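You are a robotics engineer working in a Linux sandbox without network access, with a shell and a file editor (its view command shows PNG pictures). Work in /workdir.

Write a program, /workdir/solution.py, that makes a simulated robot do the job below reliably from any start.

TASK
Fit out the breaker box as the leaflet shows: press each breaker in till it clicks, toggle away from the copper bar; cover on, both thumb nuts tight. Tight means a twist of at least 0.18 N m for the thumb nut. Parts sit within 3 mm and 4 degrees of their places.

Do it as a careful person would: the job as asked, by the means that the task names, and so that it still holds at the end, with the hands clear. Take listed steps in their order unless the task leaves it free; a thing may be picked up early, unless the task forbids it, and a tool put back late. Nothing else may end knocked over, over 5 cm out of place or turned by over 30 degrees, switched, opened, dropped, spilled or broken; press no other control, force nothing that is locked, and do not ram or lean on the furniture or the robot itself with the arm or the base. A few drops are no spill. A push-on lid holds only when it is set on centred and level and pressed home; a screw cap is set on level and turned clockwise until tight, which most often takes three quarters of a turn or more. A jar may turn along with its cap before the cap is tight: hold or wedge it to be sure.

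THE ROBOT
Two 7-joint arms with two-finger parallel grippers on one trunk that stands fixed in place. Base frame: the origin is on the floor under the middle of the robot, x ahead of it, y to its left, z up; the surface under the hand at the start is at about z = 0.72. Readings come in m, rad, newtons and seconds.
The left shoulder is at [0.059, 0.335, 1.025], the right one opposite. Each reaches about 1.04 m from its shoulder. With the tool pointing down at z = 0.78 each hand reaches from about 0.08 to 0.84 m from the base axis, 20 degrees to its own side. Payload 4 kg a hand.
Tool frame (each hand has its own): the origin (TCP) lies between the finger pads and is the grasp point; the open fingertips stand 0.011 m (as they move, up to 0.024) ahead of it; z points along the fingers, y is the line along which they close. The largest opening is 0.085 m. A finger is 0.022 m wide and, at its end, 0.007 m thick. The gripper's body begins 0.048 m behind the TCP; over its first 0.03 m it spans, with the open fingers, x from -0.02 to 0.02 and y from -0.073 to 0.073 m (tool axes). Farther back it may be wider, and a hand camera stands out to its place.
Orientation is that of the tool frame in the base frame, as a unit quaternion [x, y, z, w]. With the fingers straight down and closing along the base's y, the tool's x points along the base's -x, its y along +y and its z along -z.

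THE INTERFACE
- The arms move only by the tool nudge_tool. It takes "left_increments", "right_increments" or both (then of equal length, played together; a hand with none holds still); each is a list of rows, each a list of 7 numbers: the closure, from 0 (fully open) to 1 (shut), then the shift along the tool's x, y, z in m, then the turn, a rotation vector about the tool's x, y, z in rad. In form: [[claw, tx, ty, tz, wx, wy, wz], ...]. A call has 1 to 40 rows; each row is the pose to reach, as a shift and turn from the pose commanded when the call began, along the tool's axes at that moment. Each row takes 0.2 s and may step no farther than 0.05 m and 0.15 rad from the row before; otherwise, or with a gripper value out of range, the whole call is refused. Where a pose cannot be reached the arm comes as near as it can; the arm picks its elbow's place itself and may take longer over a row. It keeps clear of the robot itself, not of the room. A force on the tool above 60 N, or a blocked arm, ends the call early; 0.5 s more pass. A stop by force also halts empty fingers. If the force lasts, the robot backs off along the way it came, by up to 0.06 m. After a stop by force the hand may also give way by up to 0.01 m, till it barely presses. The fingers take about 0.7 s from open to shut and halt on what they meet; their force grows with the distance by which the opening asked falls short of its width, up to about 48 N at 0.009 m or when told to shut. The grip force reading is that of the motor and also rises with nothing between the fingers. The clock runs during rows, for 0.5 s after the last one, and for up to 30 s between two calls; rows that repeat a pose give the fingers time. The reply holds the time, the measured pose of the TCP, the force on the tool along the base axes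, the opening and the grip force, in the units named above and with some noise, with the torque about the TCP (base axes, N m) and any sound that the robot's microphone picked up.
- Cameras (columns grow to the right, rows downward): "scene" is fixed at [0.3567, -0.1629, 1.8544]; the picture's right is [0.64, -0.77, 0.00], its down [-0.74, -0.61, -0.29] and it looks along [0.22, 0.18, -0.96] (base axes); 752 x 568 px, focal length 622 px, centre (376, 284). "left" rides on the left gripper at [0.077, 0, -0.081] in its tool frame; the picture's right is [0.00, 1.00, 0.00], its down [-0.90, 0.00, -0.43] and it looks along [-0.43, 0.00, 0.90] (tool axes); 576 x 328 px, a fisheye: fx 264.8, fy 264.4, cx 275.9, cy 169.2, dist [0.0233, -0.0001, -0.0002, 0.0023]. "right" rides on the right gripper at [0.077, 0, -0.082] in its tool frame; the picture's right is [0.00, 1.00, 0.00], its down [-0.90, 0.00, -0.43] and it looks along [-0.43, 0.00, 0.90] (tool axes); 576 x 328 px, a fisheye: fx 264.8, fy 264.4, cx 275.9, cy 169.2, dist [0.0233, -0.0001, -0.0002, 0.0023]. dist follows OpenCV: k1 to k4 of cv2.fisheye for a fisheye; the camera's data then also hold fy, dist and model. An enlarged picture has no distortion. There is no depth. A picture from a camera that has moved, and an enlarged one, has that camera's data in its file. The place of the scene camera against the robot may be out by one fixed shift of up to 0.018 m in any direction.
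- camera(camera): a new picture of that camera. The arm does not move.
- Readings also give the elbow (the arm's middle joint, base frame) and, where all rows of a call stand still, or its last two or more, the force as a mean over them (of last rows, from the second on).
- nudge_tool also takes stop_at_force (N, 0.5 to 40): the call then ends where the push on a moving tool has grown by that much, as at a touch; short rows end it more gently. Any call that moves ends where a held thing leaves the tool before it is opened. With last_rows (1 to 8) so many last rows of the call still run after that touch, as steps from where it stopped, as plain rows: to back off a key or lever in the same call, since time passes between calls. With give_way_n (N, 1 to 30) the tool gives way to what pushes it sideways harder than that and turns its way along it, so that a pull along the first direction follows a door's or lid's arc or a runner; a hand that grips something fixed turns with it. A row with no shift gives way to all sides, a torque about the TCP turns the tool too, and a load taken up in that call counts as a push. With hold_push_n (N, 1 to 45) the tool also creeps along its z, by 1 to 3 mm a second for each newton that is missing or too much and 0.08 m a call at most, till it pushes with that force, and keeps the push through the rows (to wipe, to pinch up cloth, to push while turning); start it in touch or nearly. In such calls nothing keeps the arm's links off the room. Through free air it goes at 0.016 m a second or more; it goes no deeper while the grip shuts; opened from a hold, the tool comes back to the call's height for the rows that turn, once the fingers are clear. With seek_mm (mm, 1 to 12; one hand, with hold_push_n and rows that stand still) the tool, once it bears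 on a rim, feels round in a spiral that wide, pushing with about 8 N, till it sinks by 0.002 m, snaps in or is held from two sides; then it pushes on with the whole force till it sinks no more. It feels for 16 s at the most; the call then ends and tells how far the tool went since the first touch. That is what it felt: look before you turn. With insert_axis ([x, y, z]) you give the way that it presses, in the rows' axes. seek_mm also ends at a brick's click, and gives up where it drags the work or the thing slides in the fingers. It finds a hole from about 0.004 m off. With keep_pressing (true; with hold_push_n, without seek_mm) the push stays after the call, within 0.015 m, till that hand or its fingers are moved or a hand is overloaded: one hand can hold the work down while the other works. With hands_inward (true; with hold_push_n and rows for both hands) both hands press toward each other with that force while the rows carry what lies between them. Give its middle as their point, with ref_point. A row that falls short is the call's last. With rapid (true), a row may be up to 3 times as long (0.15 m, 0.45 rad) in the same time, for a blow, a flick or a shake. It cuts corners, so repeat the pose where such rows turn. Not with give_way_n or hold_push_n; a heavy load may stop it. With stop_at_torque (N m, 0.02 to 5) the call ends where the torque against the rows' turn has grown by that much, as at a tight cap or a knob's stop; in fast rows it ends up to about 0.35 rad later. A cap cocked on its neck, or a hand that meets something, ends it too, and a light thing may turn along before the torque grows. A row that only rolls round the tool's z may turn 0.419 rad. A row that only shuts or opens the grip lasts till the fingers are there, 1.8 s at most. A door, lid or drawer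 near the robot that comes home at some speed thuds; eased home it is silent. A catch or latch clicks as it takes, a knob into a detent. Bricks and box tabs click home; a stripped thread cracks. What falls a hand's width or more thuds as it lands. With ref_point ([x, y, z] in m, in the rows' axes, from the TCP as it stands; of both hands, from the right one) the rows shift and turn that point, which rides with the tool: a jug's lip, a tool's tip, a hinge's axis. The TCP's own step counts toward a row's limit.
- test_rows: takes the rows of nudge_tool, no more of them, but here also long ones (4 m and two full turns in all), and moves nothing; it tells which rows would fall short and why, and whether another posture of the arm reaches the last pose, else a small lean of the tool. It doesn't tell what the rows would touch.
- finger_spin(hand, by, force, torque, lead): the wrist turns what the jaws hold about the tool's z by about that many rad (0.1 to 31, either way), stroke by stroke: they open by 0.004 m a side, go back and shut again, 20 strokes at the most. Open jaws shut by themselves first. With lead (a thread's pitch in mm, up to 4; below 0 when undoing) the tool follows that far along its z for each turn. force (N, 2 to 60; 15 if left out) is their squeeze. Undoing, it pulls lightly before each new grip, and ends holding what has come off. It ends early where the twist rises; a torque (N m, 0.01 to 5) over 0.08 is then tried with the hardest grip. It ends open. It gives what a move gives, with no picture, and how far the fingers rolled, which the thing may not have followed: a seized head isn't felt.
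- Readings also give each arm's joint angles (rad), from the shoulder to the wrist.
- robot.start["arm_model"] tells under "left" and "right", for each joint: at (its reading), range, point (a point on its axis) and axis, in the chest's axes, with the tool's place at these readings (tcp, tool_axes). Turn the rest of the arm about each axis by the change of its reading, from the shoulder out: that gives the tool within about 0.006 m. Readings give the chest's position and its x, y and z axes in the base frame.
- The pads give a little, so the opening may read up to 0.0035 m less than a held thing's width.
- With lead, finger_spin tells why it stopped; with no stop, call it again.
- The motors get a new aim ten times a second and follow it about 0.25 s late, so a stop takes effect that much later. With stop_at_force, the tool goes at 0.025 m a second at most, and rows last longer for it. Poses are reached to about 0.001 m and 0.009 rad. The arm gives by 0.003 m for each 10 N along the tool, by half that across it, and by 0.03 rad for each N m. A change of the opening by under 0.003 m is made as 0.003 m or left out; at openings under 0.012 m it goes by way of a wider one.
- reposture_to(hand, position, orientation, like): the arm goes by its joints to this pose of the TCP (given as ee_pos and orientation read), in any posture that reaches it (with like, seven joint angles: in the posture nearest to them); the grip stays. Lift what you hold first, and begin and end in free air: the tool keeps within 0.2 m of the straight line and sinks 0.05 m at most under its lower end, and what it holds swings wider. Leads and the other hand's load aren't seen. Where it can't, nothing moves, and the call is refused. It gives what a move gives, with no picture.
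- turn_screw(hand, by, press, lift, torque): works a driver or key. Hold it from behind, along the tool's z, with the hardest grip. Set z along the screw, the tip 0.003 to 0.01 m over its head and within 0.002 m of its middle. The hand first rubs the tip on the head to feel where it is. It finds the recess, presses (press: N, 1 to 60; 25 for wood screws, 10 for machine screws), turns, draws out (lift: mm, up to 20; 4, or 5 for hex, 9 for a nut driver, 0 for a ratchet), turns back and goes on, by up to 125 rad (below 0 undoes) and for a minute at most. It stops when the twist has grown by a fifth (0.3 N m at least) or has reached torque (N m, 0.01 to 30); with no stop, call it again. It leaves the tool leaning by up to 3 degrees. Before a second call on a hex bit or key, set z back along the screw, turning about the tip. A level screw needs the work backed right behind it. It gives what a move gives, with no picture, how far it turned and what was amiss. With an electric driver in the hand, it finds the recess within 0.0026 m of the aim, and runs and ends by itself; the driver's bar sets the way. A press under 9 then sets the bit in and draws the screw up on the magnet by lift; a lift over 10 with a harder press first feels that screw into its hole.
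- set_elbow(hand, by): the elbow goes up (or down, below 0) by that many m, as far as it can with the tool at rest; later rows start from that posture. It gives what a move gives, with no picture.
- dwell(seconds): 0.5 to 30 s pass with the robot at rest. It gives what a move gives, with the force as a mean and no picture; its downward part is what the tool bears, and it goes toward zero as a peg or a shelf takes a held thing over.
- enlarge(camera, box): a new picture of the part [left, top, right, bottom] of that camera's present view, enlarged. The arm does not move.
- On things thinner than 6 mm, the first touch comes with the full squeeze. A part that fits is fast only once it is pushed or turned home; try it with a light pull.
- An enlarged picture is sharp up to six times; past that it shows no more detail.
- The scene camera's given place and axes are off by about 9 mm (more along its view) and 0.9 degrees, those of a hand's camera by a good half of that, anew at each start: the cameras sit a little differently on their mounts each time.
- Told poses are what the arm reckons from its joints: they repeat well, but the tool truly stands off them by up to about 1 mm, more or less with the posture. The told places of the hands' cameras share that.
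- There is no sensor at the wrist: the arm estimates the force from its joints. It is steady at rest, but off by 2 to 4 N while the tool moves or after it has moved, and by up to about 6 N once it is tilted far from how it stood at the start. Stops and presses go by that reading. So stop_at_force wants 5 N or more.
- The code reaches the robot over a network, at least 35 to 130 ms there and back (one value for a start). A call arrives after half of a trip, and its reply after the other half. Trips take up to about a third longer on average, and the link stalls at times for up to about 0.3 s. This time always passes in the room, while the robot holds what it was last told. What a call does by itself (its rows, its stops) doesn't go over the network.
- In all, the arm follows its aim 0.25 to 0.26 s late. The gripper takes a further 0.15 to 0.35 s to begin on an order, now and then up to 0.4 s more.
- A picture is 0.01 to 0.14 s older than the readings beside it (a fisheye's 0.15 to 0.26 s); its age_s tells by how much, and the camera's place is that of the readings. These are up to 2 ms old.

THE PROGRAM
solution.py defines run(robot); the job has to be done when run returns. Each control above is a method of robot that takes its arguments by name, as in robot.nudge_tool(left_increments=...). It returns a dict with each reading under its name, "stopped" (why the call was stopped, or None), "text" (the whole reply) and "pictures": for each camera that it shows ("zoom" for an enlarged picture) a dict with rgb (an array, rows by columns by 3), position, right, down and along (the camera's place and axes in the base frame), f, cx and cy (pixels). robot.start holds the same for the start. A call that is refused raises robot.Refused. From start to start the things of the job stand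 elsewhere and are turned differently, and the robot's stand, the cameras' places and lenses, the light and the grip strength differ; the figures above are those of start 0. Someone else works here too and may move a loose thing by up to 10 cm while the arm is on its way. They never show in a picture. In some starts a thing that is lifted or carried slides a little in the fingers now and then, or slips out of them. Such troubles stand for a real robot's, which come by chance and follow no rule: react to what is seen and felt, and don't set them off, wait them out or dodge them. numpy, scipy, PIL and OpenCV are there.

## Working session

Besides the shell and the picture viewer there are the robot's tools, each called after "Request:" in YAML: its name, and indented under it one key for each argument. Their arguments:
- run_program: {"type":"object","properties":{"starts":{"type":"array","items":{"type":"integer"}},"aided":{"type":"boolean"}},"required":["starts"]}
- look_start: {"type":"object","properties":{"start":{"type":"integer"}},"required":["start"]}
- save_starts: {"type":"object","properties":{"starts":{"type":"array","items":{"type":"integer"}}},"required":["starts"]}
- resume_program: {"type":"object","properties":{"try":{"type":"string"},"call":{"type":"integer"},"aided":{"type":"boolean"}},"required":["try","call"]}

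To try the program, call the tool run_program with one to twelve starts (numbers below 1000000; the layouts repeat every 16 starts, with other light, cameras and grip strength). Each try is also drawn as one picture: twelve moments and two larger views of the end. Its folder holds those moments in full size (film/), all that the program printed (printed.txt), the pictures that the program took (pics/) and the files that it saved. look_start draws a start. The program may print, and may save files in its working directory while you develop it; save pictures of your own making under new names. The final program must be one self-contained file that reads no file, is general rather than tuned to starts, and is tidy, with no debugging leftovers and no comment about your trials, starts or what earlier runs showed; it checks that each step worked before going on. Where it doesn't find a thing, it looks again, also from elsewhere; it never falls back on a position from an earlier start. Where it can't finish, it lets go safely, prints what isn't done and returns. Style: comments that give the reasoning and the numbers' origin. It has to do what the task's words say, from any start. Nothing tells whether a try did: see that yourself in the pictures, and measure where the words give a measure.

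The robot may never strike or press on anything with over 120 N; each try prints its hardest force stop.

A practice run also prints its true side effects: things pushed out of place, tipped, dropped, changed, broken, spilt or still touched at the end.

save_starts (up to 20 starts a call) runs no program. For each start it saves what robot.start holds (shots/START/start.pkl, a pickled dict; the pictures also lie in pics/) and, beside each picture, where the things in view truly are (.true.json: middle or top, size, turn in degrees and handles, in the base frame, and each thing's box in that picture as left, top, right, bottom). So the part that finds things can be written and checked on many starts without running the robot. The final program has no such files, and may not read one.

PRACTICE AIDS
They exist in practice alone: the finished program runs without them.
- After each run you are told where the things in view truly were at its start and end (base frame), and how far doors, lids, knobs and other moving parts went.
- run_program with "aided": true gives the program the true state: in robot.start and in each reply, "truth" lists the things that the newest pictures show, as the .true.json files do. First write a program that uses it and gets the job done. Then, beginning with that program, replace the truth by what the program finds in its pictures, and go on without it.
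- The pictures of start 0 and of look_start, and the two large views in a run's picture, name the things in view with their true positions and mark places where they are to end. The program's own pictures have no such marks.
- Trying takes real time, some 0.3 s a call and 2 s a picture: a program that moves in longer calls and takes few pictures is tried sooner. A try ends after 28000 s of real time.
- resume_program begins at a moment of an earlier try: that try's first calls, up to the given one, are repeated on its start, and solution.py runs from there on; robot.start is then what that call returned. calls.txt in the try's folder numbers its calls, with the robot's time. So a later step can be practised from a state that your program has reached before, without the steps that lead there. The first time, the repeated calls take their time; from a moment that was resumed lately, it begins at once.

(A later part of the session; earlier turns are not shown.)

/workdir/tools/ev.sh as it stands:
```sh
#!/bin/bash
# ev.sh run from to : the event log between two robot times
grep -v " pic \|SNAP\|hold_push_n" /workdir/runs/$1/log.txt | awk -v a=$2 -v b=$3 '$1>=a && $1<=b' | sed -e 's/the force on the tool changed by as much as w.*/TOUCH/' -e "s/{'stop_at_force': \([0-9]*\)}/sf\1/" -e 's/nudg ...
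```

```bash
cd /workdir; cat dev/hooks.py dev/lib.py tools/show.py; ls runs/011_start19; cat runs/011_start19/printed.txt | cut -c1-200
```

```text
# ======== development hooks (not part of the final program)
import pickle, time, sys, traceback
np.set_printoptions(precision=1, suppress=True, linewidth=200)
_LOG, _TXT = [], open('log.txt', 'w')
_S = {'job': None, 'rd': {}}
def _say(*a):
    print(f"{_S['rd'].get('time_s', 0):7.1f}", *a, file=_TXT, flush=True)
def _v(T): 
    v = to_vector(T); return np.r_[v[:3] * 1e3, v[3:] / DEG]
_call = Hand.call
def _call2(self, control, **kw):
    _S['rd'] = self.readings
    r = _call(self, control, **kw)
    _S['n'] = _S.get('n', 0) + 1
    if control == 'enlarge':
        job = _S['job']; pic = dict(r['pictures']['zoom'])
        pic['jpg'] = cv2.imencode('.png', pic.pop('rgb'))[1]
        who = [f.name for f in traceback.extract_stack()[-6:-1]]
        _LOG.append(dict(pic=pic, hand=self.name, lens=self.lens, mount=self.mount, balance=self.balance, width=self.read('grip_width'), who=who, n=_S['n'],
                         hold=self.hold, load=self.load and self.load.kind.name, truth=r.get('truth'), widths=list(job.widths),
                         things=[(t.kind.name if t.kind else ('board' if t.shape is BOARD else 'leaflet'), t.pose) for t in job.things()]))
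        _say(f"#{_S['n']} pic {len(_LOG)-1}", self.name[0], who[-2], who[-3])
    else:
        opts = {k: v for k, v in kw.items() if 'increments' not in k and k not in ('hand', 'position', 'orientation', 'like')}
        if opts or r.get('stopped') or r.get('heard') or control != 'nudge_tool':
            extra = {k: r[k] for k in ('heard', 'fingers rolled', 'strokes') if k in r}
            _say(f"#{_S['n']}", control[:6], self.name[0], opts, 'p', self.tool[:3, 3] * 1e3, 'F', np.array(self.read('wrist_force')), 'w', round(self.read('grip_width') * 1e3, 1), extra or '', (r.get('stopped') or '').replace('the force on the tool changed by as much as was asked','TOUCH').replace('stopped in ','').split(';')[0])
    return r
Hand.call = _call2
def _wrap(cls, name, before=None, after=None):
    f = getattr(cls, name)
    def g(self, *a, **k):
        s = before(self, *a, **k) if before else None
        try: r = f(self, *a, **k)
        except Trouble as t:
            if not getattr(t, 'said', 0): _say('TROUBLE in', name, t.args, t.where is not None and t.where * 1e3); t.said = 1
            raise
        if after: after(self, s, r, *a, **k)
        return r
    setattr(cls, name, g)
_merit = merit
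def merit(*a, **k):
    r = _merit(*a, **k); _S.setdefault('m', []).append(round(float(r[0]), 2)); return r
_fit = fit
def fit(*a, **k):
    r = _fit(*a, **k); _S.setdefault('f', []).append(round(float(r[1]), 2)); _S['last'] = r[0]; return r
def _clr(): _S['m'] = []; _S['f'] = []
def _tilt(T): return round(float(np.degrees(np.arccos(np.clip(T[2, 2], -1, 1)))))
_wrap(Job, 'pick', lambda s, h, t, g: _say('PICK', h.name, t.kind.name, t.middle * 1e3, 'tilt', _tilt(t.pose), 'width', g.width, 'final', g.final, 'fwd', g.tool[:3, 2], 'tooltilt', 180 - _tilt(t.pose @ g.tool)))
_wrap(Job, 'confirm', lambda s, t, v: (_clr(), t.pose)[1], lambda s, p, r, t, v: _say(' confirm', t.kind.name, r, _S['m'][0], len(_S['m']), _S['m'][-2:], _v(inverse(p) @ t.pose)))
_wrap(Job, 'check_hold', lambda s, h, v=None: _clr(), lambda s, p, r, h, v=None: _say(' hold', r, _S['f'][0], max(_S['f']), len(_S['f']), _v(h.hold @ h.grasp.tool)))
_wrap(Job, 'check_seat', None, lambda s, p, r, h, t, seat: _say(' SEATED', t.kind.name, _S['f'][-1], _v(inverse(t.pose) @ _S['last'])))
_wrap(Job, 'check_box', lambda s, v: (_clr(), s.box.pose)[1], lambda s, p, r, v: _say(' box', r, _S['f'][0] if _S['f'] else 0, max(_S['f'], default=0), len(_S['f']), _v(inverse(p) @ s.box.pose)[[0, 1, 2, 5]]))
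_wrap(Job, 'tune_camera', lambda s, h: _clr(), lambda s, p, r, h: _say('TUNE', h.name, _v(h.mount), _S['f'][-3:], s.box.pose[:3, 3] * 1e3, round(heading(s.box.pose) / DEG, 2), h.balance * 100))
_wrap(Job, 'find_fixtures', lambda s, v: _clr(), lambda s, p, r, v: _say('FIXTURES', _S['f'][:6], len(_S['f']), [_v(inverse(s.box.pose) @ t.pose)[[0, 1, 5]] for t in s.fixed[1:]]))
_wrap(Job, 'update', None, lambda s, p, r, v: _say('STOCK', [(t.kind.name[:3], (t.middle * 1e3).round().astype(int).tolist(), _tilt(t.pose)) for t in s.loose], 'missing', [k.name for k in set(s.wanted) if s.missing(k)]))
_wrap(Job, 'unwind', lambda s, h: _say('UNWIND', h.name, h.tool[:3, 3] * 1e3, h.read('joint angles')))
_wrap(Job, 'lower', None, lambda s, p, r, h, place, *a, **k: _say(' lower ->', round(r * 1e3, 1), 'in box', _v(inverse(s.box.pose) @ h.load.pose)))
for _n in ('set_aside', 'fit_breaker', 'put_cover_on', 'screw_nut_on', 'make_room', 'take_stock', 'free_hands', 'put_down'):
    _wrap(Job, _n, lambda s, *a, _n=_n, **k: _say(_n.upper(), round(time.process_time(), 1)))
[_wrap(Job, _n) for _n in ('move', 'aim', 'lift', 'mind_load')]
_KINDS = {k.name: k for k in (DOUBLE, GROUND_FAULT, SINGLE, NUT_KIND, COVER_KIND, BOX_KIND)}
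def _name(t): return t.kind.name if t.kind else ('board' if t.shape is BOARD else 'leaflet')
def _snap(job, tag=''):
    st = dict(table=job.table, widths=list(job.widths), wanted=[k.name for k in job.wanted], n=_S['n'],
              fixed=[(_name(t), t.pose) for t in job.fixed], loose=[(_name(t), t.pose) for t in job.loose], readings=dict(job.hands[0].readings),
              hands=[dict(mount=h.mount, balance=h.balance, commanded=h.commanded, opening=h.opening, hold=h.hold, load=h.load and (h.load.kind.name, GRASPS[h.load.kind].index(h.grasp))) for h in job.hands])
    st['readings'].pop('truth', None)
    _S.setdefault('snaps', {})[_S['n']] = st
    _say('SNAP', _S['n'], tag)
def _restore(robot, run, n):
    D = pickle.load(open(f'/workdir/runs/{run}/snaps.pkl', 'rb')); st = D[n]
    class R:
        start = D['start']
        def __getattr__(s, k): return getattr(robot, k)
    job = Job(R()); job.table, job.widths, job.wanted = st['table'], st['widths'], [_KINDS[k] for k in st['wanted']]
    mk = lambda n, p: Thing(_KINDS.get(n), p, {'board': BOARD, 'leaflet': LEAFLET, 'box': box_shape(job.widths)}.get(n))
    job.fixed, job.loose = [mk(*a) for a in st['fixed']], [mk(*a) for a in st['loose']]
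    job.box, job.board = job.fixed[:2]; job.hands[0].readings.update(st['readings']); _S['n'] = n; _S['start'] = D['start']
    for h, d in zip(job.hands, st['hands']):
        ld = d.pop('load'); h.__dict__.update(d)
        if ld: h.load = Thing(_KINDS[ld[0]], h.tool @ h.hold); h.grasp = GRASPS[h.load.kind][ld[1]]
    return job
_wrap(Job, 'next_step', lambda s: _snap(s, s.wanted[0].name))
_wrap(Job, 'fetch', None, lambda s, p, r, *a: _snap(s, 'fetched'))
_init = Job.__init__
def _init2(self, robot): _S['job'] = self; _S['start'] = robot.start; _init(self, robot)
Job.__init__ = _init2
_run = run
def run(robot):
    try: globals().get('_test', _run)(robot)
    except Exception: _say(traceback.format_exc()); raise
    finally:
        _say('END cpu', time.process_time()); pickle.dump(_LOG, open('log.pkl', 'wb')); pickle.dump({**_S.get('snaps', {}), 'start': _S['start']}, open('snaps.pkl', 'wb'))
import pickle,sys,time
src=''.join(open(f'/workdir/src/{f}').read() for f in ('p0_head.py','p1_shapes.py','p2_vision.py','p2b_find.py','p3_arm.py','p4_plan.py'))
exec(compile(src,'sol','exec'))
np.set_printoptions(precision=2,suppress=True,linewidth=170)
class FakeHand:
    def __init__(s,name,lens): s.name=name; s.lens=lens; s.mount=np.eye(4); s.w=0.085
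    def read(s,k): return s.w
class T:
    def __init__(s,shape,pose): s.shape=shape; s.pose=pose
def load(run):
    L=pickle.load(open(f'/workdir/runs/{run}/log.pkl','rb')); H={}; V=[]
    for l in L[1:]:
        if l['hand'] not in H: H[l['hand']]=FakeHand(l['hand'],inverse(l['tool'])@told_camera(l['pic']))
        h=H[l['hand']]; h.w=l['width']; v=View(l['pic'],h); v.tag=l['tag']; v.raw=l['pic']['rgb']; V.append(v)
    return L[0]['truth'],H,V
def draw(v,items,scale=2,others=(),gamma=0.7,crop=None):
    im=(255*(v.raw[:,:,::-1]/255.)**gamma).astype(np.uint8)
    im=cv2.resize(im,None,fx=scale,fy=scale,interpolation=cv2.INTER_CUBIC); allp=[]
    for k,(shape,place) in enumerate(items):
        idx=v.visible_edges(shape,place,others)
        px=(v.project(apply(place,shape.points[idx]))+.5)*scale-.5; allp.append(px)
        for p in px: cv2.circle(im,tuple((p*16).astype(int)),14,[(0,0,255),(0,255,0),(255,0,255),(0,255,255),(255,255,0)][k%5],-1,cv2.LINE_AA,4)
    if crop is not None:
        p=np.vstack(allp)
        if len(p):
            a=np.maximum(p.min(0)-crop,0).astype(int); b=(p.max(0)+crop).astype(int); im=im[a[1]:b[1],a[0]:b[0]]
    return im
def tile(ims,cols,w,path='/tmp/m.png'):
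    ims=[cv2.resize(i,None,fx=w/max(i.shape[1],1),fy=w/max(i.shape[1],1),interpolation=cv2.INTER_AREA) for i in ims]
    ims=[np.pad(i[:,:w],((0,0),(0,max(0,w-i.shape[1])),(0,0))) for i in ims]
    rows=[]
    for i in range(0,len(ims),cols):
        r=ims[i:i+cols]; h=max(x.shape[0] for x in r)
        rows.append(np.hstack([np.pad(x,((0,h-x.shape[0]),(0,0),(0,0))) for x in r]+[np.zeros((h,w,3),np.uint8)]*(cols-len(r))))
    cv2.imwrite(path,np.vstack(rows))
def true_box(truth):
    c=[t for t in truth if t['name']=='breaker box'][0]['centre']
    return shift(c[0],c[1],0.732)@turn(z=-np.pi/2)
KINDS={k.name:k for k in (DOUBLE,GROUND_FAULT,SINGLE,NUT_KIND,COVER_KIND,BOX_KIND)}
def logview(e):
    h=FakeHand(e['hand'],e['lens']); h.mount=e['mount']; h.balance=e['balance']; h.w=e['width']
    pic=dict(e['pic']); pic['rgb']=cv2.imdecode(pic['jpg'],1); v=View(pic,h); v.raw=pic['rgb']; v.e=e
    v.things=[Thing(KINDS.get(n),p,{'board':BOARD,'leaflet':LEAFLET,'box':box_shape(e['widths'])}.get(n)) for n,p in e['things']]
    v.screens=[t for t in v.things if t.shape is not BOARD]
    return v
def logs(run): return pickle.load(open(f'/workdir/runs/{run}/log.pkl','rb'))
def label(im,s):
    im=np.ascontiguousarray(im); cv2.putText(im,str(s),(5,int(im.shape[1]/18)+4),0,im.shape[1]/650,(0,0,255),max(1,im.shape[1]//350)); return im
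def V6(T): v=to_vector(T); return np.r_[v[:3]*1e3,v[3:]/DEG]
# show.py run cols width idx... : logged pictures with what the program believed before each
exec(open('/workdir/dev/lib.py').read())
L=logs(sys.argv[1]); ims=[]
for i in sys.argv[4:]:
    plain=i.endswith('p'); i=int(i.rstrip('p')); e=L[i]; v=logview(e)
    items=[(KINDS[e['load']].shape,v.tool@e['hold'])] if e['load'] else []
    items+=[(t.shape,t.pose) for t in v.things]
    ims.append(label(draw(v,[] if plain else items,2),f"{i} {e['who'][-2]}"))
tile(ims,int(sys.argv[2]),int(sys.argv[3]))
calls.txt
film
film.png
log.pkl
log.txt
pics
printed.txt
snaps.pkl
solution.py
Trouble: the single breaker slipped in the left hand.
Trouble: the single breaker slipped in the left hand.
Trouble: the single breaker slipped in the left hand.
Trouble: the ground-fault breaker slipped in the left hand.
Trouble: the ground-fault breaker has slid in the fingers.
Trouble: the left hand does not get to [0.5 0.2 0.8].
Trouble: the left hand does not get to [0.5 0.2 0.8].
Trouble: the left hand does not get to [0.5 0.2 0.8].
Trouble: the left hand does not get to [0.5 0.2 0.8].
Trouble: the left hand does not get to [0.5 0.2 0.8].
Trouble: the left hand does not get to [0.5 0.2 0.8].
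Trouble: the left hand does not get to [0.5 0.2 0.8].
Trouble: the left hand does not get to [0.5 0.2 0.8].
Trouble: the left hand does not get to [0.5 0.2 0.8].
Trouble: the left hand does not get to [0.5 0.2 0.8].
Not done: the left hand does not get to [0.5 0.2 0.8] ['single breaker', 'single breaker', 'cover', 'thumb nut', 'thumb nut']
```

```bash
cd /workdir; grep -n "TROUBLE\|UNWIND" runs/011_start19/log.txt | cut -c1-170 | head -40; echo; grep -n "TROUBLE\|UNWIND" runs/011_start29/log.txt | cut -c1-170 | head -12; echo;  grep -n "TROUBLE\|UNWIND" runs/011_start17/log.txt | cut -c1-170
```

```text
175:  402.6 TROUBLE in mind_load ('the single breaker slipped in the left hand',) [658.3 385.9 781.1]
228:  487.2 UNWIND left [594.3  41.6 898.9] [0.721, 0.857, 0.504, 1.082, -0.384, 1.292, -1.836]
234:  518.0 TROUBLE in mind_load ('the single breaker slipped in the left hand',) [549.8 368.5 780.1]
249:  529.2 UNWIND left [502.6 277.3 902. ] [0.806, 0.506, 0.49, 1.904, 0.401, 0.754, 0.377]
267:  583.9 TROUBLE in mind_load ('the single breaker slipped in the left hand',) [384.2 -70.1 781.7]
337:  732.3 TROUBLE in mind_load ('the ground-fault breaker slipped in the left hand',) [381.2  53.5 779.6]
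399:  863.2 TROUBLE in fit_breaker ('the ground-fault breaker has slid in the fingers',) False
452:  959.5 UNWIND left [595.4  -7.8 898.6] [0.7, 0.904, 0.351, 0.944, -0.284, 1.332, -1.979]
454:  975.0 UNWIND left [ 449.8  300.  1049.9] [-0.134, 0.22, -0.26, 1.606, 0.058, 1.325, 1.435]
456:  977.8 TROUBLE in move ('the left hand does not get to [0.5 0.2 0.8]',) False
462:  977.8 UNWIND left [ 449.8  300.  1049.9] [-0.134, 0.22, -0.26, 1.606, 0.058, 1.325, 1.435]
464:  982.7 UNWIND left [ 449.8  300.  1049.9] [-0.134, 0.22, -0.26, 1.606, 0.058, 1.325, 1.435]
466:  985.4 TROUBLE in move ('the left hand does not get to [0.5 0.2 0.8]',) False
472:  985.4 UNWIND left [ 449.8  300.  1049.9] [-0.134, 0.22, -0.26, 1.606, 0.058, 1.325, 1.435]
474:  990.4 UNWIND left [ 449.8  300.  1049.9] [-0.134, 0.22, -0.26, 1.606, 0.058, 1.325, 1.435]
476:  993.0 TROUBLE in move ('the left hand does not get to [0.5 0.2 0.8]',) False
482:  993.0 UNWIND left [ 449.8  300.  1049.9] [-0.134, 0.22, -0.26, 1.606, 0.058, 1.325, 1.435]
484:  997.8 UNWIND left [ 449.8  300.  1049.9] [-0.134, 0.22, -0.26, 1.606, 0.058, 1.325, 1.435]
486: 1000.4 TROUBLE in move ('the left hand does not get to [0.5 0.2 0.8]',) False
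492: 1000.4 UNWIND left [ 449.8  300.  1049.9] [-0.134, 0.22, -0.26, 1.606, 0.058, 1.325, 1.435]
494: 1005.2 UNWIND left [ 449.8  300.  1049.9] [-0.134, 0.22, -0.26, 1.606, 0.058, 1.325, 1.435]
496: 1007.9 TROUBLE in move ('the left hand does not get to [0.5 0.2 0.8]',) False
502: 1007.9 UNWIND left [ 449.8  300.  1049.9] [-0.134, 0.22, -0.26, 1.606, 0.058, 1.325, 1.435]
504: 1012.8 UNWIND left [ 449.8  300.  1049.9] [-0.134, 0.22, -0.26, 1.606, 0.058, 1.325, 1.435]
506: 1015.5 TROUBLE in move ('the left hand does not get to [0.5 0.2 0.8]',) False
512: 1015.5 UNWIND left [ 449.8  300.  1049.9] [-0.134, 0.22, -0.26, 1.606, 0.058, 1.325, 1.435]
514: 1020.4 UNWIND left [ 449.8  300.  1049.9] [-0.134, 0.22, -0.26, 1.606, 0.058, 1.325, 1.435]
516: 1023.1 TROUBLE in move ('the left hand does not get to [0.5 0.2 0.8]',) False
522: 1023.1 UNWIND left [ 449.8  300.  1049.9] [-0.134, 0.22, -0.26, 1.606, 0.058, 1.325, 1.435]
524: 1028.0 UNWIND left [ 449.8  300.  1049.9] [-0.134, 0.22, -0.26, 1.606, 0.058, 1.325, 1.435]
526: 1030.7 TROUBLE in move ('the left hand does not get to [0.5 0.2 0.8]',) False
532: 1030.7 UNWIND left [ 449.8  300.  1049.9] [-0.134, 0.22, -0.26, 1.606, 0.058, 1.325, 1.435]
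534: 1035.6 UNWIND left [ 449.8  300.  1049.9] [-0.134, 0.22, -0.26, 1.606, 0.058, 1.325, 1.435]
536: 1038.2 TROUBLE in move ('the left hand does not get to [0.5 0.2 0.8]',) False
542: 1038.2 UNWIND left [ 449.8  300.  1049.9] [-0.134, 0.22, -0.26, 1.606, 0.058, 1.325, 1.435]
544: 1043.3 UNWIND left [ 449.8  300.  1049.9] [-0.134, 0.22, -0.26, 1.606, 0.058, 1.325, 1.435]
546: 1046.0 TROUBLE in move ('the left hand does not get to [0.5 0.2 0.8]',) False

191:  420.0 TROUBLE in pick ('the fingers met something on their way to the single breaker',) [626.4 390.2 740.1]
204:  432.5 UNWIND left [630.3 286.2 901.2] [0.103, 0.915, -0.497, 1.126, 0.834, 1.506, -0.159]
206:  442.5 UNWIND left [ 449.5  300.2 1050.2] [-0.164, 0.22, -0.3, 1.607, 0.07, 1.321, 1.424]
208:  445.1 TROUBLE in move ('the left hand does not get to [0.6 0.4 0.8]',) False
214:  445.1 UNWIND left [ 449.7  300.1 1050.1] [-0.162, 0.22, -0.3, 1.607, 0.07, 1.321, 1.424]
216:  450.1 UNWIND left [ 449.7  300.1 1050.1] [-0.162, 0.22, -0.3, 1.607, 0.07, 1.321, 1.424]
218:  452.6 TROUBLE in move ('the left hand does not get to [0.6 0.4 0.8]',) False
224:  452.6 UNWIND left [ 449.7  300.1 1050.1] [-0.162, 0.22, -0.3, 1.607, 0.07, 1.321, 1.424]
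226:  457.7 UNWIND left [ 449.7  300.1 1050.1] [-0.162, 0.22, -0.3, 1.607, 0.07, 1.321, 1.424]
228:  460.3 TROUBLE in move ('the left hand does not get to [0.6 0.4 0.8]',) False
234:  460.3 UNWIND left [ 449.7  300.1 1050.1] [-0.162, 0.22, -0.3, 1.607, 0.07, 1.321, 1.424]
236:  465.4 UNWIND left [ 449.7  300.1 1050.1] [-0.162, 0.22, -0.3, 1.607, 0.07, 1.321, 1.424]

8:   27.2 UNWIND left [584.   73.8 960.1] [3.063, -1.073, 1.7, 1.122, 1.072, 1.669, 1.463]
50:  121.1 UNWIND left [385.   14.8 862.8] [0.037, 0.723, -0.187, 2.251, -1.616, 0.838, -0.195]
95:  215.3 TROUBLE in mind_load ('the ground-fault breaker slipped in the left hand',) [384.6 -19.4 777.8]
98:  218.1 TROUBLE in mind_load ('the ground-fault breaker slipped in the left hand',) [384.9 -19.2 808.3]
138:  277.3 TROUBLE in pick ('the fingers met something on their way to the single breaker',) [647.8 324.8 744.6]
174:  342.8 TROUBLE in mind_load ('the single breaker slipped in the right hand',) [380.  -90.5 794.3]
310:  623.1 TROUBLE in mind_load ('the ground-fault breaker slipped in the left hand',) [418.4 -60.1 808.5]
498: 1012.4 TROUBLE in pick ('the grip on the thumb nut is 0 mm wide',) [ 384.  -141.2  729. ]
```

```bash
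cd /workdir; tools/ev.sh 011_start19 370 740 200
```

```text
 381.5 FIT_BREAKER 55.9
 381.5 PICK left single [657.8 386.9 744.8] tilt 90 width 40 final False fwd [-0.8 -0. -0.6] tooltilt 35
 392.3 confirm single True 0.92 2 [0.92, 0.91] [ 0.2 0.6 0.5 0.2 -0. -0. ]
 397.2 #181 l sf8 p [652. 422.6 759.7] F [ 1.2 -0.1 0.4] w 54.5 
 401.4 #183 l sf20 p [651.4 423. 795.7] F [ 1.2 0.2 -0.4] w 0.0 row 2  the held thing left the tool
 402.6 TROUBLE in mind_load ('the single slipped in the left hand',) [658.3 385.9 781.1]
 402.6 FREE_HANDS 59.0
 408.5 #185 l sf20 p [651.2 423.1 920.3] F [ 1.4 -1.3 -0.8] w 0.0 
 408.5 TAKE_STOCK 59.0
 415.0 box True 0.63 0.72 5 [ 1.5 2.3 -0. 0.3]
 415.0 confirm GF True 0.86 2 [0.86, 0.77] [-0.5 0.6 -1.4 -0.1 -0.9 0.5]
 415.0 confirm single True 0.9 2 [0.9, 0.9] [-0.6 -0.2 -0.7 0.2 -0. 0. ]
 415.0 confirm single True 0.83 2 [0.83, 0.83] [-0.5 1.8 -0.2 -0.1 -0. -0. ]
 415.0 confirm single True 0.86 2 [0.86, 0.86] [-0.7 -0.2 -0.5 -0.1 -0. 0. ]
 415.0 confirm single True 0.84 2 [0.84, 0.85] [-0.4 0. 0.5 0. 1.4 -0. ]
 415.0 STOCK [('gro', [661, 228, 744], 91), ('sin', [551, 369, 744], 90), ('sin', [699, 288, 744], 90), ('sin', [526, 239, 744], 90), ('cov', [595, -310, 754], 0), ('thu', [817, -350, 733], 85), ('thu
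 415.0 FIT_BREAKER 61.4
 415.0 PICK left single [656.6 390.6 743.5] tilt 90 width 40 final False fwd [-0.8 -0. -0.6] tooltilt 35
 422.4 confirm single True 0.9 2 [0.9, 0.9] [ 0.8 -0.1 1.4 -0.2 0. -0. ]
 427.1 #193 l sf8 p [649.8 428.3 759.7] F [ 1. -0.4 0.3] w 54.5 
 431.5 #195 l sf20 p [650. 428.2 794.6] F [ 2.4 -0.6 -3.8] w 40.0 
 431.5 hold True 0.88 0.88 1 [ 0.3 0. -0.3 0. 0. 0. ]
 431.5 SET_ASIDE 64.2
 441.2 hold True 0.99 0.99 1 [ 0.3 0. -0.2 0. 0.1 -0. ]
 443.4 #200 l sf6 p [395.1 -59. 795.7] F [ 3.1 -1.1 0.8] w 40.0 row 2  TOUCH
 443.4 lower -> 2.5 in box [ 97. -214.2 -11. 0.2 0.1 134.6]
 446.9 PICK left single [384.8 -69.6 757.4] tilt 0 width 40 final True fwd [ 0. 0. -1.] tooltilt 0
 452.0 confirm single True 0.87 2 [0.87, 0.87] [ 0.4 0.1 0.3 0. -0. 0.2]
 456.8 #206 l sf8 p [384.2 -69.5 795.3] F [ 0.7 -0.6 0.4] w 54.5 
 460.6 #208 l sf20 p [384.1 -69.5 830.8] F [ 0.7 -1.1 -1.4] w 40.0 
 460.6 hold True 0.97 0.97 1 [-0.5 -0. -0.4 -0.1 -0.1 0. ]
 468.8 hold True 0.78 0.78 1 [-0.3 -0. -0.7 -0.1 -0.1 -0.1]
 468.8 box True 0.78 0.78 5 [-0.9 -2.8 -0. -0.2]
 472.8 #213 l sf8 p [594.7 40.1 835.5] F [ 0.6 -0.7 -1.6] w 40.0 
 472.8 lower -> 0.1 in box [-9.7 -0.8 28.9 -0.2 0. 0.1]
 472.8 hold True 0.93 0.93 1 [-0.3 -0. -0.7 -0.1 -0.1 -0.1]
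 472.8 box True 0.87 0.87 5 [ 0.1 -0.2 -0. -0. ]
 474.2 #215 l sf10 p [596. 42.5 829.8] F [ 0.2 0.2 -0.3] w 40.0 
 474.2 lower -> 0.5 in box [-12.5 1.3 23.3 0.3 0.3 0.1]
 475.5 #216 l sf6 p [595.3 42.3 820.7] F [ 1.4 -1.2 -0.2] w 40.0 row 2  TOUCH
 475.5 lower -> 2.4 in box [-12.3 0.6 14.2 0.3 0.3 0.1]
 487.2 FIT_BREAKER 67.6
 487.2 PICK left single [551. 368.7 743.9] tilt 90 width 40 final False fwd [-0.6 -0. -0.8] tooltilt 55
 487.2 UNWIND left [594.3 41.6 898.9] [0.721, 0.857, 0.504, 1.082, -0.384, 1.292, -1.836]
 503.9 #224 repost l {} p [ 450.3 300.2 1049.9] F [ 1.6 -0.7 -0.4] w 85.3 
 507.6 confirm single True 0.94 2 [0.94, 0.94] [ 0.6 0.3 1.4 -0.3 -0. -0. ]
 512.3 #228 l sf8 p [525.7 401. 756.9] F [ 1.4 0.2 -0.2] w 53.9 
 516.8 #230 l sf20 p [524.7 400.4 791.9] F [ 1.1 0.6 -1.5] w 28.4 row 2  the held thing left the tool
 518.0 TROUBLE in mind_load ('the single slipped in the left hand',) [549.8 368.5 780.1]
 518.0 FREE_HANDS 70.4
 524.0 #232 l sf20 p [524.8 400.4 920.5] F [-0.3 -1.5 -1.2] w 0.0 
 524.0 TAKE_STOCK 70.4
 529.2 box False 0 0 0 [0. 0. 0. 0.]
 529.2 confirm GF True 0.83 2 [0.83, 0.72] [-1.5 2.8 1. 2. 0.4 -4.4]
 529.2 confirm single True 0.85 2 [0.85, 0.83] [ 0.2 -1.4 0.6 -0.2 -0. 0. ]
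 529.2 confirm single True 0.83 2 [0.83, 0.82] [ 0.2 -0. 0.3 -0.1 -0. 0. ]
 529.2 confirm single True 0.85 2 [0.85, 0.85] [ 1.3 -0.2 -0. -0.2 -1.7 -0.1]
 529.2 STOCK [('gro', [662, 229, 743], 91), ('sin', [698, 289, 744], 90), ('sin', [525, 240, 744], 90), ('cov', [595, -310, 754], 0), ('thu', [817, -350, 733], 85), ('thu', [1008, -336, 746], 90), ('s
 529.2 FIT_BREAKER 72.7
 529.2 PICK left single [547.6 371.6 743.9] tilt 90 width 40 final False fwd [-0.6 -0. -0.8] tooltilt 55
 529.2 UNWIND left [502.6 277.3 902. ] [0.806, 0.506, 0.49, 1.904, 0.401, 0.754, 0.377]
 539.7 #239 repost l {} p [ 450.2 299.8 1050. ] F [ 1.2 -1.4 -0.4] w 85.3 
 543.4 confirm single True 0.94 2 [0.94, 0.92] [ 0.7 0.8 1. -0.1 -0. 0. ]
 548.2 #243 l sf8 p [523.1 403.7 756.4] F [ 1.4 -0.6 -1.3] w 54.5 
 552.3 #245 l sf20 p [523.3 404. 791.6] F [ 0.1 0.1 -3.4] w 40.0 
 552.3 hold True 0.93 0.93 1 [-0.9 0.1 0.8 0.2 1.3 -0.3]
 552.3 SET_ASIDE 75.5
 558.1 hold True 0.94 0.94 1 [-0.1 0.1 2.9 0.2 2.1 -0.3]
 560.1 #249 l sf6 p [394.3 -60.6 800.8] F [ 1.1 -1.4 3.5] w 40.0 
 560.1 lower -> 2.0 in box [ 99.6 -210.9 -11.4 0.1 0.2 134.7]
 564.0 PICK left single [384.8 -69.6 757.4] tilt 0 width 40 final True fwd [ 0. 0. -1.] tooltilt 0
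 574.2 confirm single True 0.86 2 [0.86, 0.87] [ 0. -0.6 0.5 0. -0. 0.1]
 579.0 #256 l sf8 p [384.7 -69.5 795.4] F [ 1.1 -1.5 0.2] w 54.5 
 582.6 #258 l sf20 p [384.2 -70. 819.6] F [ 1.7 -1.9 -1.7] w 29.3 row 1  the held thing left the tool
 583.9 TROUBLE in mind_load ('the single slipped in the left hand',) [384.2 -70.1 781.7]
 583.9 FREE_HANDS 78.3
 588.7 #260 l sf20 p [384. -69.5 920.7] F [ 1.9 -1.7 -2.2] w 0.0 
 588.7 TAKE_STOCK 78.3
 602.9 box True 0.82 0.82 5 [-0.7 0.3 -0. -0.2]
 602.9 confirm single True 0.94 2 [0.94, 0.94] [-0.1 -0.2 -0. -0.2 0.1 0. ]
 602.9 STOCK [('gro', [662, 229, 743], 91), ('sin', [698, 289, 744], 90), ('sin', [525, 240, 744], 90), ('cov', [595, -310, 754], 0), ('thu', [817, -350, 733], 85), ('thu', [1008, -336, 746], 90), ('s
 602.9 FIT_BREAKER 80.4
 602.9 PICK left single [384.7 -69.4 757.7] tilt 0 width 40 final True fwd [ 0. 0. -1.] tooltilt 0
 616.6 confirm single True 0.86 2 [0.86, 0.86] [-0.2 0.2 0.1 0. -0. 0.2]
 621.4 #272 l sf8 p [383.1 -69.6 795.3] F [ 0.3 -1.6 -0.4] w 54.5 
 626.0 #274 l sf20 p [383.1 -69.8 830.2] F [ 0.1 -1.7 -2.6] w 40.0 
 626.0 hold True 0.97 0.97 1 [-0.8 -0. -0.3 -0. 0. -0. ]
 634.3 hold True 0.73 0.73 1 [-0.8 0. -0.4 0.1 0. -0.1]
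 634.3 box True 0.82 0.82 5 [ 1. -0.2 -0. 0.2]
 638.2 #279 l sf8 p [596.2 14.9 835. ] F [-0.1 -1.5 -1. ] w 40.0 
 638.2 lower -> -0.6 in box [15.7 0.8 28.2 -0.1 -0.1 -0.1]
 638.2 hold True 0.9 0.9 1 [-0.6 0.1 -0.5 0.1 -0.2 -0.1]
 638.2 box True 0.85 0.85 5 [ 0.4 0.1 -0. -0. ]
 639.6 #281 l sf10 p [594.9 16.9 829. ] F [ 0.7 -1.3 -0.2] w 40.0 
 639.6 lower -> -0.5 in box [13. 0. 22.3 0.3 0.1 0.4]
 640.9 #282 l sf6 p [595.2 17.2 820.8] F [ 0.1 -1.6 3.4] w 40.0 
 640.9 lower -> 2.3 in box [12.7 0.3 14.1 0.3 0.1 0.4]
 651.7 FIT_BREAKER 83.5
 651.7 MAKE_ROOM 85.3
 651.7 PICK left single [698.2 289.4 743.9] tilt 90 width 74 final False fwd [-1. -0. -0.] tooltilt 0
 660.4 confirm single True 0.92 2 [0.92, 0.92] [ 0.7 0.3 -0.2 0.2 -0. 0. ]
 665.1 #291 l sf8 p [693.9 283. 751.3] F [ 1.4 -1.4 0.6] w 85.3 
 669.2 #293 l sf20 p [693.2 283.2 785.7] F [ 2.1 -2.5 -2.3] w 73.9 
 669.2 hold True 0.96 0.96 1 [-0.5 -0.1 1. -0.1 -0.7 0. ]
 669.2 SET_ASIDE 89.2
 678.3 hold True 0.6 0.94 2 [-0.5 -0. 5.3 -0.1 -1.8 -0.1]
 680.2 #299 l sf6 p [ 391.6 -129.6 744. ] F [ 0.7 -0.8 2.1] w 73.9 
 680.2 lower -> 1.7 in box [ 158.8 -173.8 0.4 69. -69.7 68.8]
 683.7 PICK left GF [662. 228.8 742.7] tilt 91 width 41.7 final False fwd [-1. -0. 0.] tooltilt 4
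 692.9 confirm GF True 0.85 2 [0.85, 0.86] [ 2.6 -2.7 0. -1.5 0.5 3.9]
 697.6 #306 l sf8 p [695.9 225.8 758.9] F [ 1.2 -1.4 0.5] w 56.0 
 702.0 #308 l sf20 p [696.2 226.2 794.4] F [ 3. -0.5 -3. ] w 42.3 
 702.0 hold True 0.71 0.71 1 [ 0.4 0.1 0. -0.1 0.4 0.1]
 702.0 SET_ASIDE 91.7
 707.6 hold True 0.71 0.71 1 [ 0.2 0.1 0.3 -0.1 0.6 0.1]
 709.7 #313 l sf6 p [403.9 -39.9 747.3] F [ 1.4 -2. 2.5] w 42.3 
 709.7 lower -> 2.5 in box [ 64.8 -237.1 1.2 -35.3 -85.1 -35.5]
 713.2 PICK left GF [385. -9.6 732.3] tilt 90 width 74 final False fwd [-0.7 -0. -0.7] tooltilt 45
 720.3 confirm GF True 0.91 2 [0.91, 0.91] [ 0.9 -0.5 1.1 -0.1 -0. 0. ]
 725.0 #319 l sf8 p [383. -11. 741.3] F [ 3.2 -0.5 -0.1] w 85.3 
 728.9 #321 l sf20 p [382.3 -10.5 776.4] F [ 2.7 -1.6 -3.8] w 73.9 
 728.9 hold True 0.81 0.81 1 [-0.3 -0. 0.2 -0. 0.1 0.1]
 728.9 SET_ASIDE 94.3
 731.1 #323 l {} p [384.5 49.3 786.9] F [ 2.1 -2.1 -1.2] w 58.3 row 7  the held thing left the tool
 732.3 TROUBLE in mind_load ('the GF slipped in the left hand',) [381.2 53.5 779.6]
 732.3 FREE_HANDS 94.5
 738.5 #325 l sf20 p [384.6 49.5 920.6] F [ 2.2 -1.5 -1.7] w 0.0 
 738.5 TAKE_STOCK 94.5
```

```bash
cd /workdir; tools/ev.sh 011_start19 738 980 230 | grep -v confirm | tail -42; grep SNAP runs/011_start19/log.txt | tail -12;  tools/ev.sh 011_start29 400 446 260; grep SNAP runs/011_start29/log.txt | head -12
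```

```text
 867.6 hold True 0.91 0.91 1 [-0.4 0. 3.9 0. 0.3 0.1]
 867.6 SET_ASIDE 112.2
 871.6 hold True 0.61 0.67 140 [-0.4 -0. 4.1 -0. 0.2 0.1]
 875.8 #387 r sf6 p [385.5 110.9 800.6] F [-0.8 -0.7 5.5] w 40.0 
 875.8 lower -> 2.7 in box [ -81.2 -210.5 -10.8 -0.1 0.1 -90.3]
 880.2 TAKE_STOCK 114.5
 880.2 FIT_BREAKER 114.5
 880.2 PICK right GF [385.5 110.4 757.4] tilt 0 width 40 final True fwd [ 0. 0. -1.] tooltilt 0
 889.3 #394 r sf8 p [385.4 110.6 796.4] F [0.2 1.6 1.9] w 54.5 
 893.4 #396 r sf20 p [385.1 110.4 831.2] F [-1.2 1.5 -1.9] w 40.0 
 893.4 hold True 0.56 0.71 140 [ 8.8 -0.1 -0.9 0. -25.2 -0.1]
 893.4 SET_ASIDE 118.8
 903.1 hold True 0.45 0.84 140 [-0.2 -0. -0.1 0. 0.1 0.1]
 910.6 hold True 0.71 0.71 1 [-0.4 -0. 0.1 0.1 0.2 0.2]
 912.8 #403 r sf6 p [385.4 -9.9 796.4] F [-2.3 0.8 -0.6] w 40.0 row 2  TOUCH
 912.8 lower -> 2.5 in box [ 40.3 -210.5 -10.9 0. -0.2 -45.4]
 916.2 PICK left GF [385. -9.6 757.4] tilt 0 width 40 final True fwd [ 0. 0. -1.] tooltilt 0
 933.7 #411 l sf8 p [384.5 -10.6 795.7] F [ 0.7 -2. -0.6] w 54.5 
 937.8 #413 l sf20 p [385. -10.9 830.7] F [ 1.8 -0.4 -3.9] w 40.0 
 937.8 hold True 0.7 0.7 1 [ 0. -0. 0.1 -0.1 0.2 -0. ]
 941.9 hold True 0.92 0.92 1 [ 0.3 -0. -0.3 -0.2 0.2 -0. ]
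 941.9 box True 0.83 0.83 5 [-0. 0. 0. 0.1]
 945.9 #418 l sf8 p [595.2 -11.6 835.3] F [ 0.3 0. -2.4] w 40.0 
 945.9 lower -> -0.4 in box [41.4 -0.8 28.4 -0.2 -0.2 -0.1]
 945.9 hold True 0.94 0.94 1 [ 0.2 0. -0.2 -0.1 0.5 -0. ]
 945.9 box True 0.76 0.76 5 [-0.6 -0.2 -0. 0.2]
 947.3 #420 l sf10 p [596.1 -9. 830.4] F [ 0.9 -1.2 -2.3] w 40.0 
 947.3 lower -> 0.6 in box [39.4 1.2 23.4 0.5 -0.1 -0.3]
 948.7 #421 l sf6 p [595.4 -8.5 821.1] F [-0.2 -2.3 -0.6] w 40.0 row 2  TOUCH
 948.7 lower -> 2.3 in box [38.6 0.3 14.1 0.4 0.1 -0.3]
 959.5 FIT_BREAKER 124.0
 959.5 PICK left single [525. 240.1 744.5] tilt 90 width 74 final False fwd [-0.8 -0. -0.6] tooltilt 35
 959.5 UNWIND left [595.4 -7.8 898.6] [0.7, 0.904, 0.351, 0.944, -0.284, 1.332, -1.979]
 975.0 #429 repost l {} p [ 449.8 300. 1049.9] F [ 0.6 -2.1 -2.1] w 85.3 
 975.0 UNWIND left [ 449.8 300. 1049.9] [-0.134, 0.22, -0.26, 1.606, 0.058, 1.325, 1.435]
 977.8 #432 repost l {} p [ 449.8 300. 1049.9] F [ 0.4 -2.4 -1.9] w 85.3 
 977.8 TROUBLE in move ('the left hand does not get to [0.5 0.2 0.8]',) False
 977.8 FREE_HANDS 126.7
 977.8 TAKE_STOCK 126.7
 977.8 FIT_BREAKER 126.7
 977.8 PICK left single [525. 240.1 744.5] tilt 90 width 74 final False fwd [-0.8 -0. -0.6] tooltilt 35
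 977.8 UNWIND left [ 449.8 300. 1049.9] [-0.134, 0.22, -0.26, 1.606, 0.058, 1.325, 1.435]
  880.2 SNAP 389 ground-fault breaker
  941.9 SNAP 417 fetched
  959.5 SNAP 426 single breaker
  977.8 SNAP 432 single breaker
  985.4 SNAP 438 single breaker
  993.0 SNAP 444 single breaker
 1000.4 SNAP 450 single breaker
 1007.9 SNAP 456 single breaker
 1015.5 SNAP 462 single breaker
 1023.1 SNAP 468 single breaker
 1030.7 SNAP 474 single breaker
 1038.2 SNAP 480 single breaker
 414.5 confirm single True 0.87 1 [0.87] [ 0.8 0.2 2.1 -0.1 -1.3 -0.3]
 419.1 #193 l sf8 p [630. 391.5 748.6] F [-0.7 0.5 -1.3] w 85.2 
 420.0 TROUBLE in pick ('the fingers met something on their way to the single',) [626.4 390.2 740.1]
 420.0 FREE_HANDS 52.8
 427.2 #195 l sf20 p [611.9 405. 919.8] F [-2. -0.1 -1.9] w 85.2 
 427.2 TAKE_STOCK 52.8
 432.5 box False 0 0 0 [0. 0. 0. 0.]
 432.5 confirm GF True 0.88 2 [0.88, 0.9] [-0. -0.6 -0.3 -0.2 -0. -0. ]
 432.5 confirm single True 0.88 1 [0.88] [-3.5 -0.2 -1.6 0.1 2.8 0. ]
 432.5 STOCK [('gro', [603, 187, 745], 90), ('sin', [799, 177, 745], 90), ('sin', [628, 389, 739], 94), ('cov', [595, -410, 754], 0), ('thu', [750, -222, 741], 0), ('sin', [457, 203, 739], 103), ('thu', [927, -610, 746], 90)] missing []
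 432.5 FIT_BREAKER 53.4
 432.5 PICK left single [627.7 388.9 738.7] tilt 94 width 74 final False fwd [-0.7 -0. -0.7] tooltilt 50
 432.5 UNWIND left [630.3 286.2 901.2] [0.103, 0.915, -0.497, 1.126, 0.834, 1.506, -0.159]
 442.5 #202 repost l {} p [ 449.5 300.2 1050.2] F [-0.1 2.5 -1.3] w 85.2 
 442.5 UNWIND left [ 449.5 300.2 1050.2] [-0.164, 0.22, -0.3, 1.607, 0.07, 1.321, 1.424]
 445.1 #205 repost l {} p [ 449.7 300.1 1050.1] F [-0.1 2.4 -1.4] w 85.2 
 445.1 TROUBLE in move ('the left hand does not get to [0.6 0.4 0.8]',) False
 445.1 FREE_HANDS 56.3
 445.1 TAKE_STOCK 56.3
 445.1 FIT_BREAKER 56.3
 445.1 PICK left single [627.7 388.9 738.7] tilt 94 width 74 final False fwd [-0.7 -0. -0.7] tooltilt 50
 445.1 UNWIND left [ 449.7 300.1 1050.1] [-0.162, 0.22, -0.3, 1.607, 0.07, 1.321, 1.424]
  132.0 SNAP 69 double breaker
  196.7 SNAP 93 fetched
  216.2 SNAP 103 ground-fault breaker
  303.2 SNAP 142 fetched
  318.8 SNAP 150 single breaker
  379.9 SNAP 176 fetched
  399.4 SNAP 186 single breaker
  432.5 SNAP 199 single breaker
  445.1 SNAP 205 single breaker
  452.6 SNAP 211 single breaker
  460.3 SNAP 217 single breaker
  468.0 SNAP 223 single breaker
```

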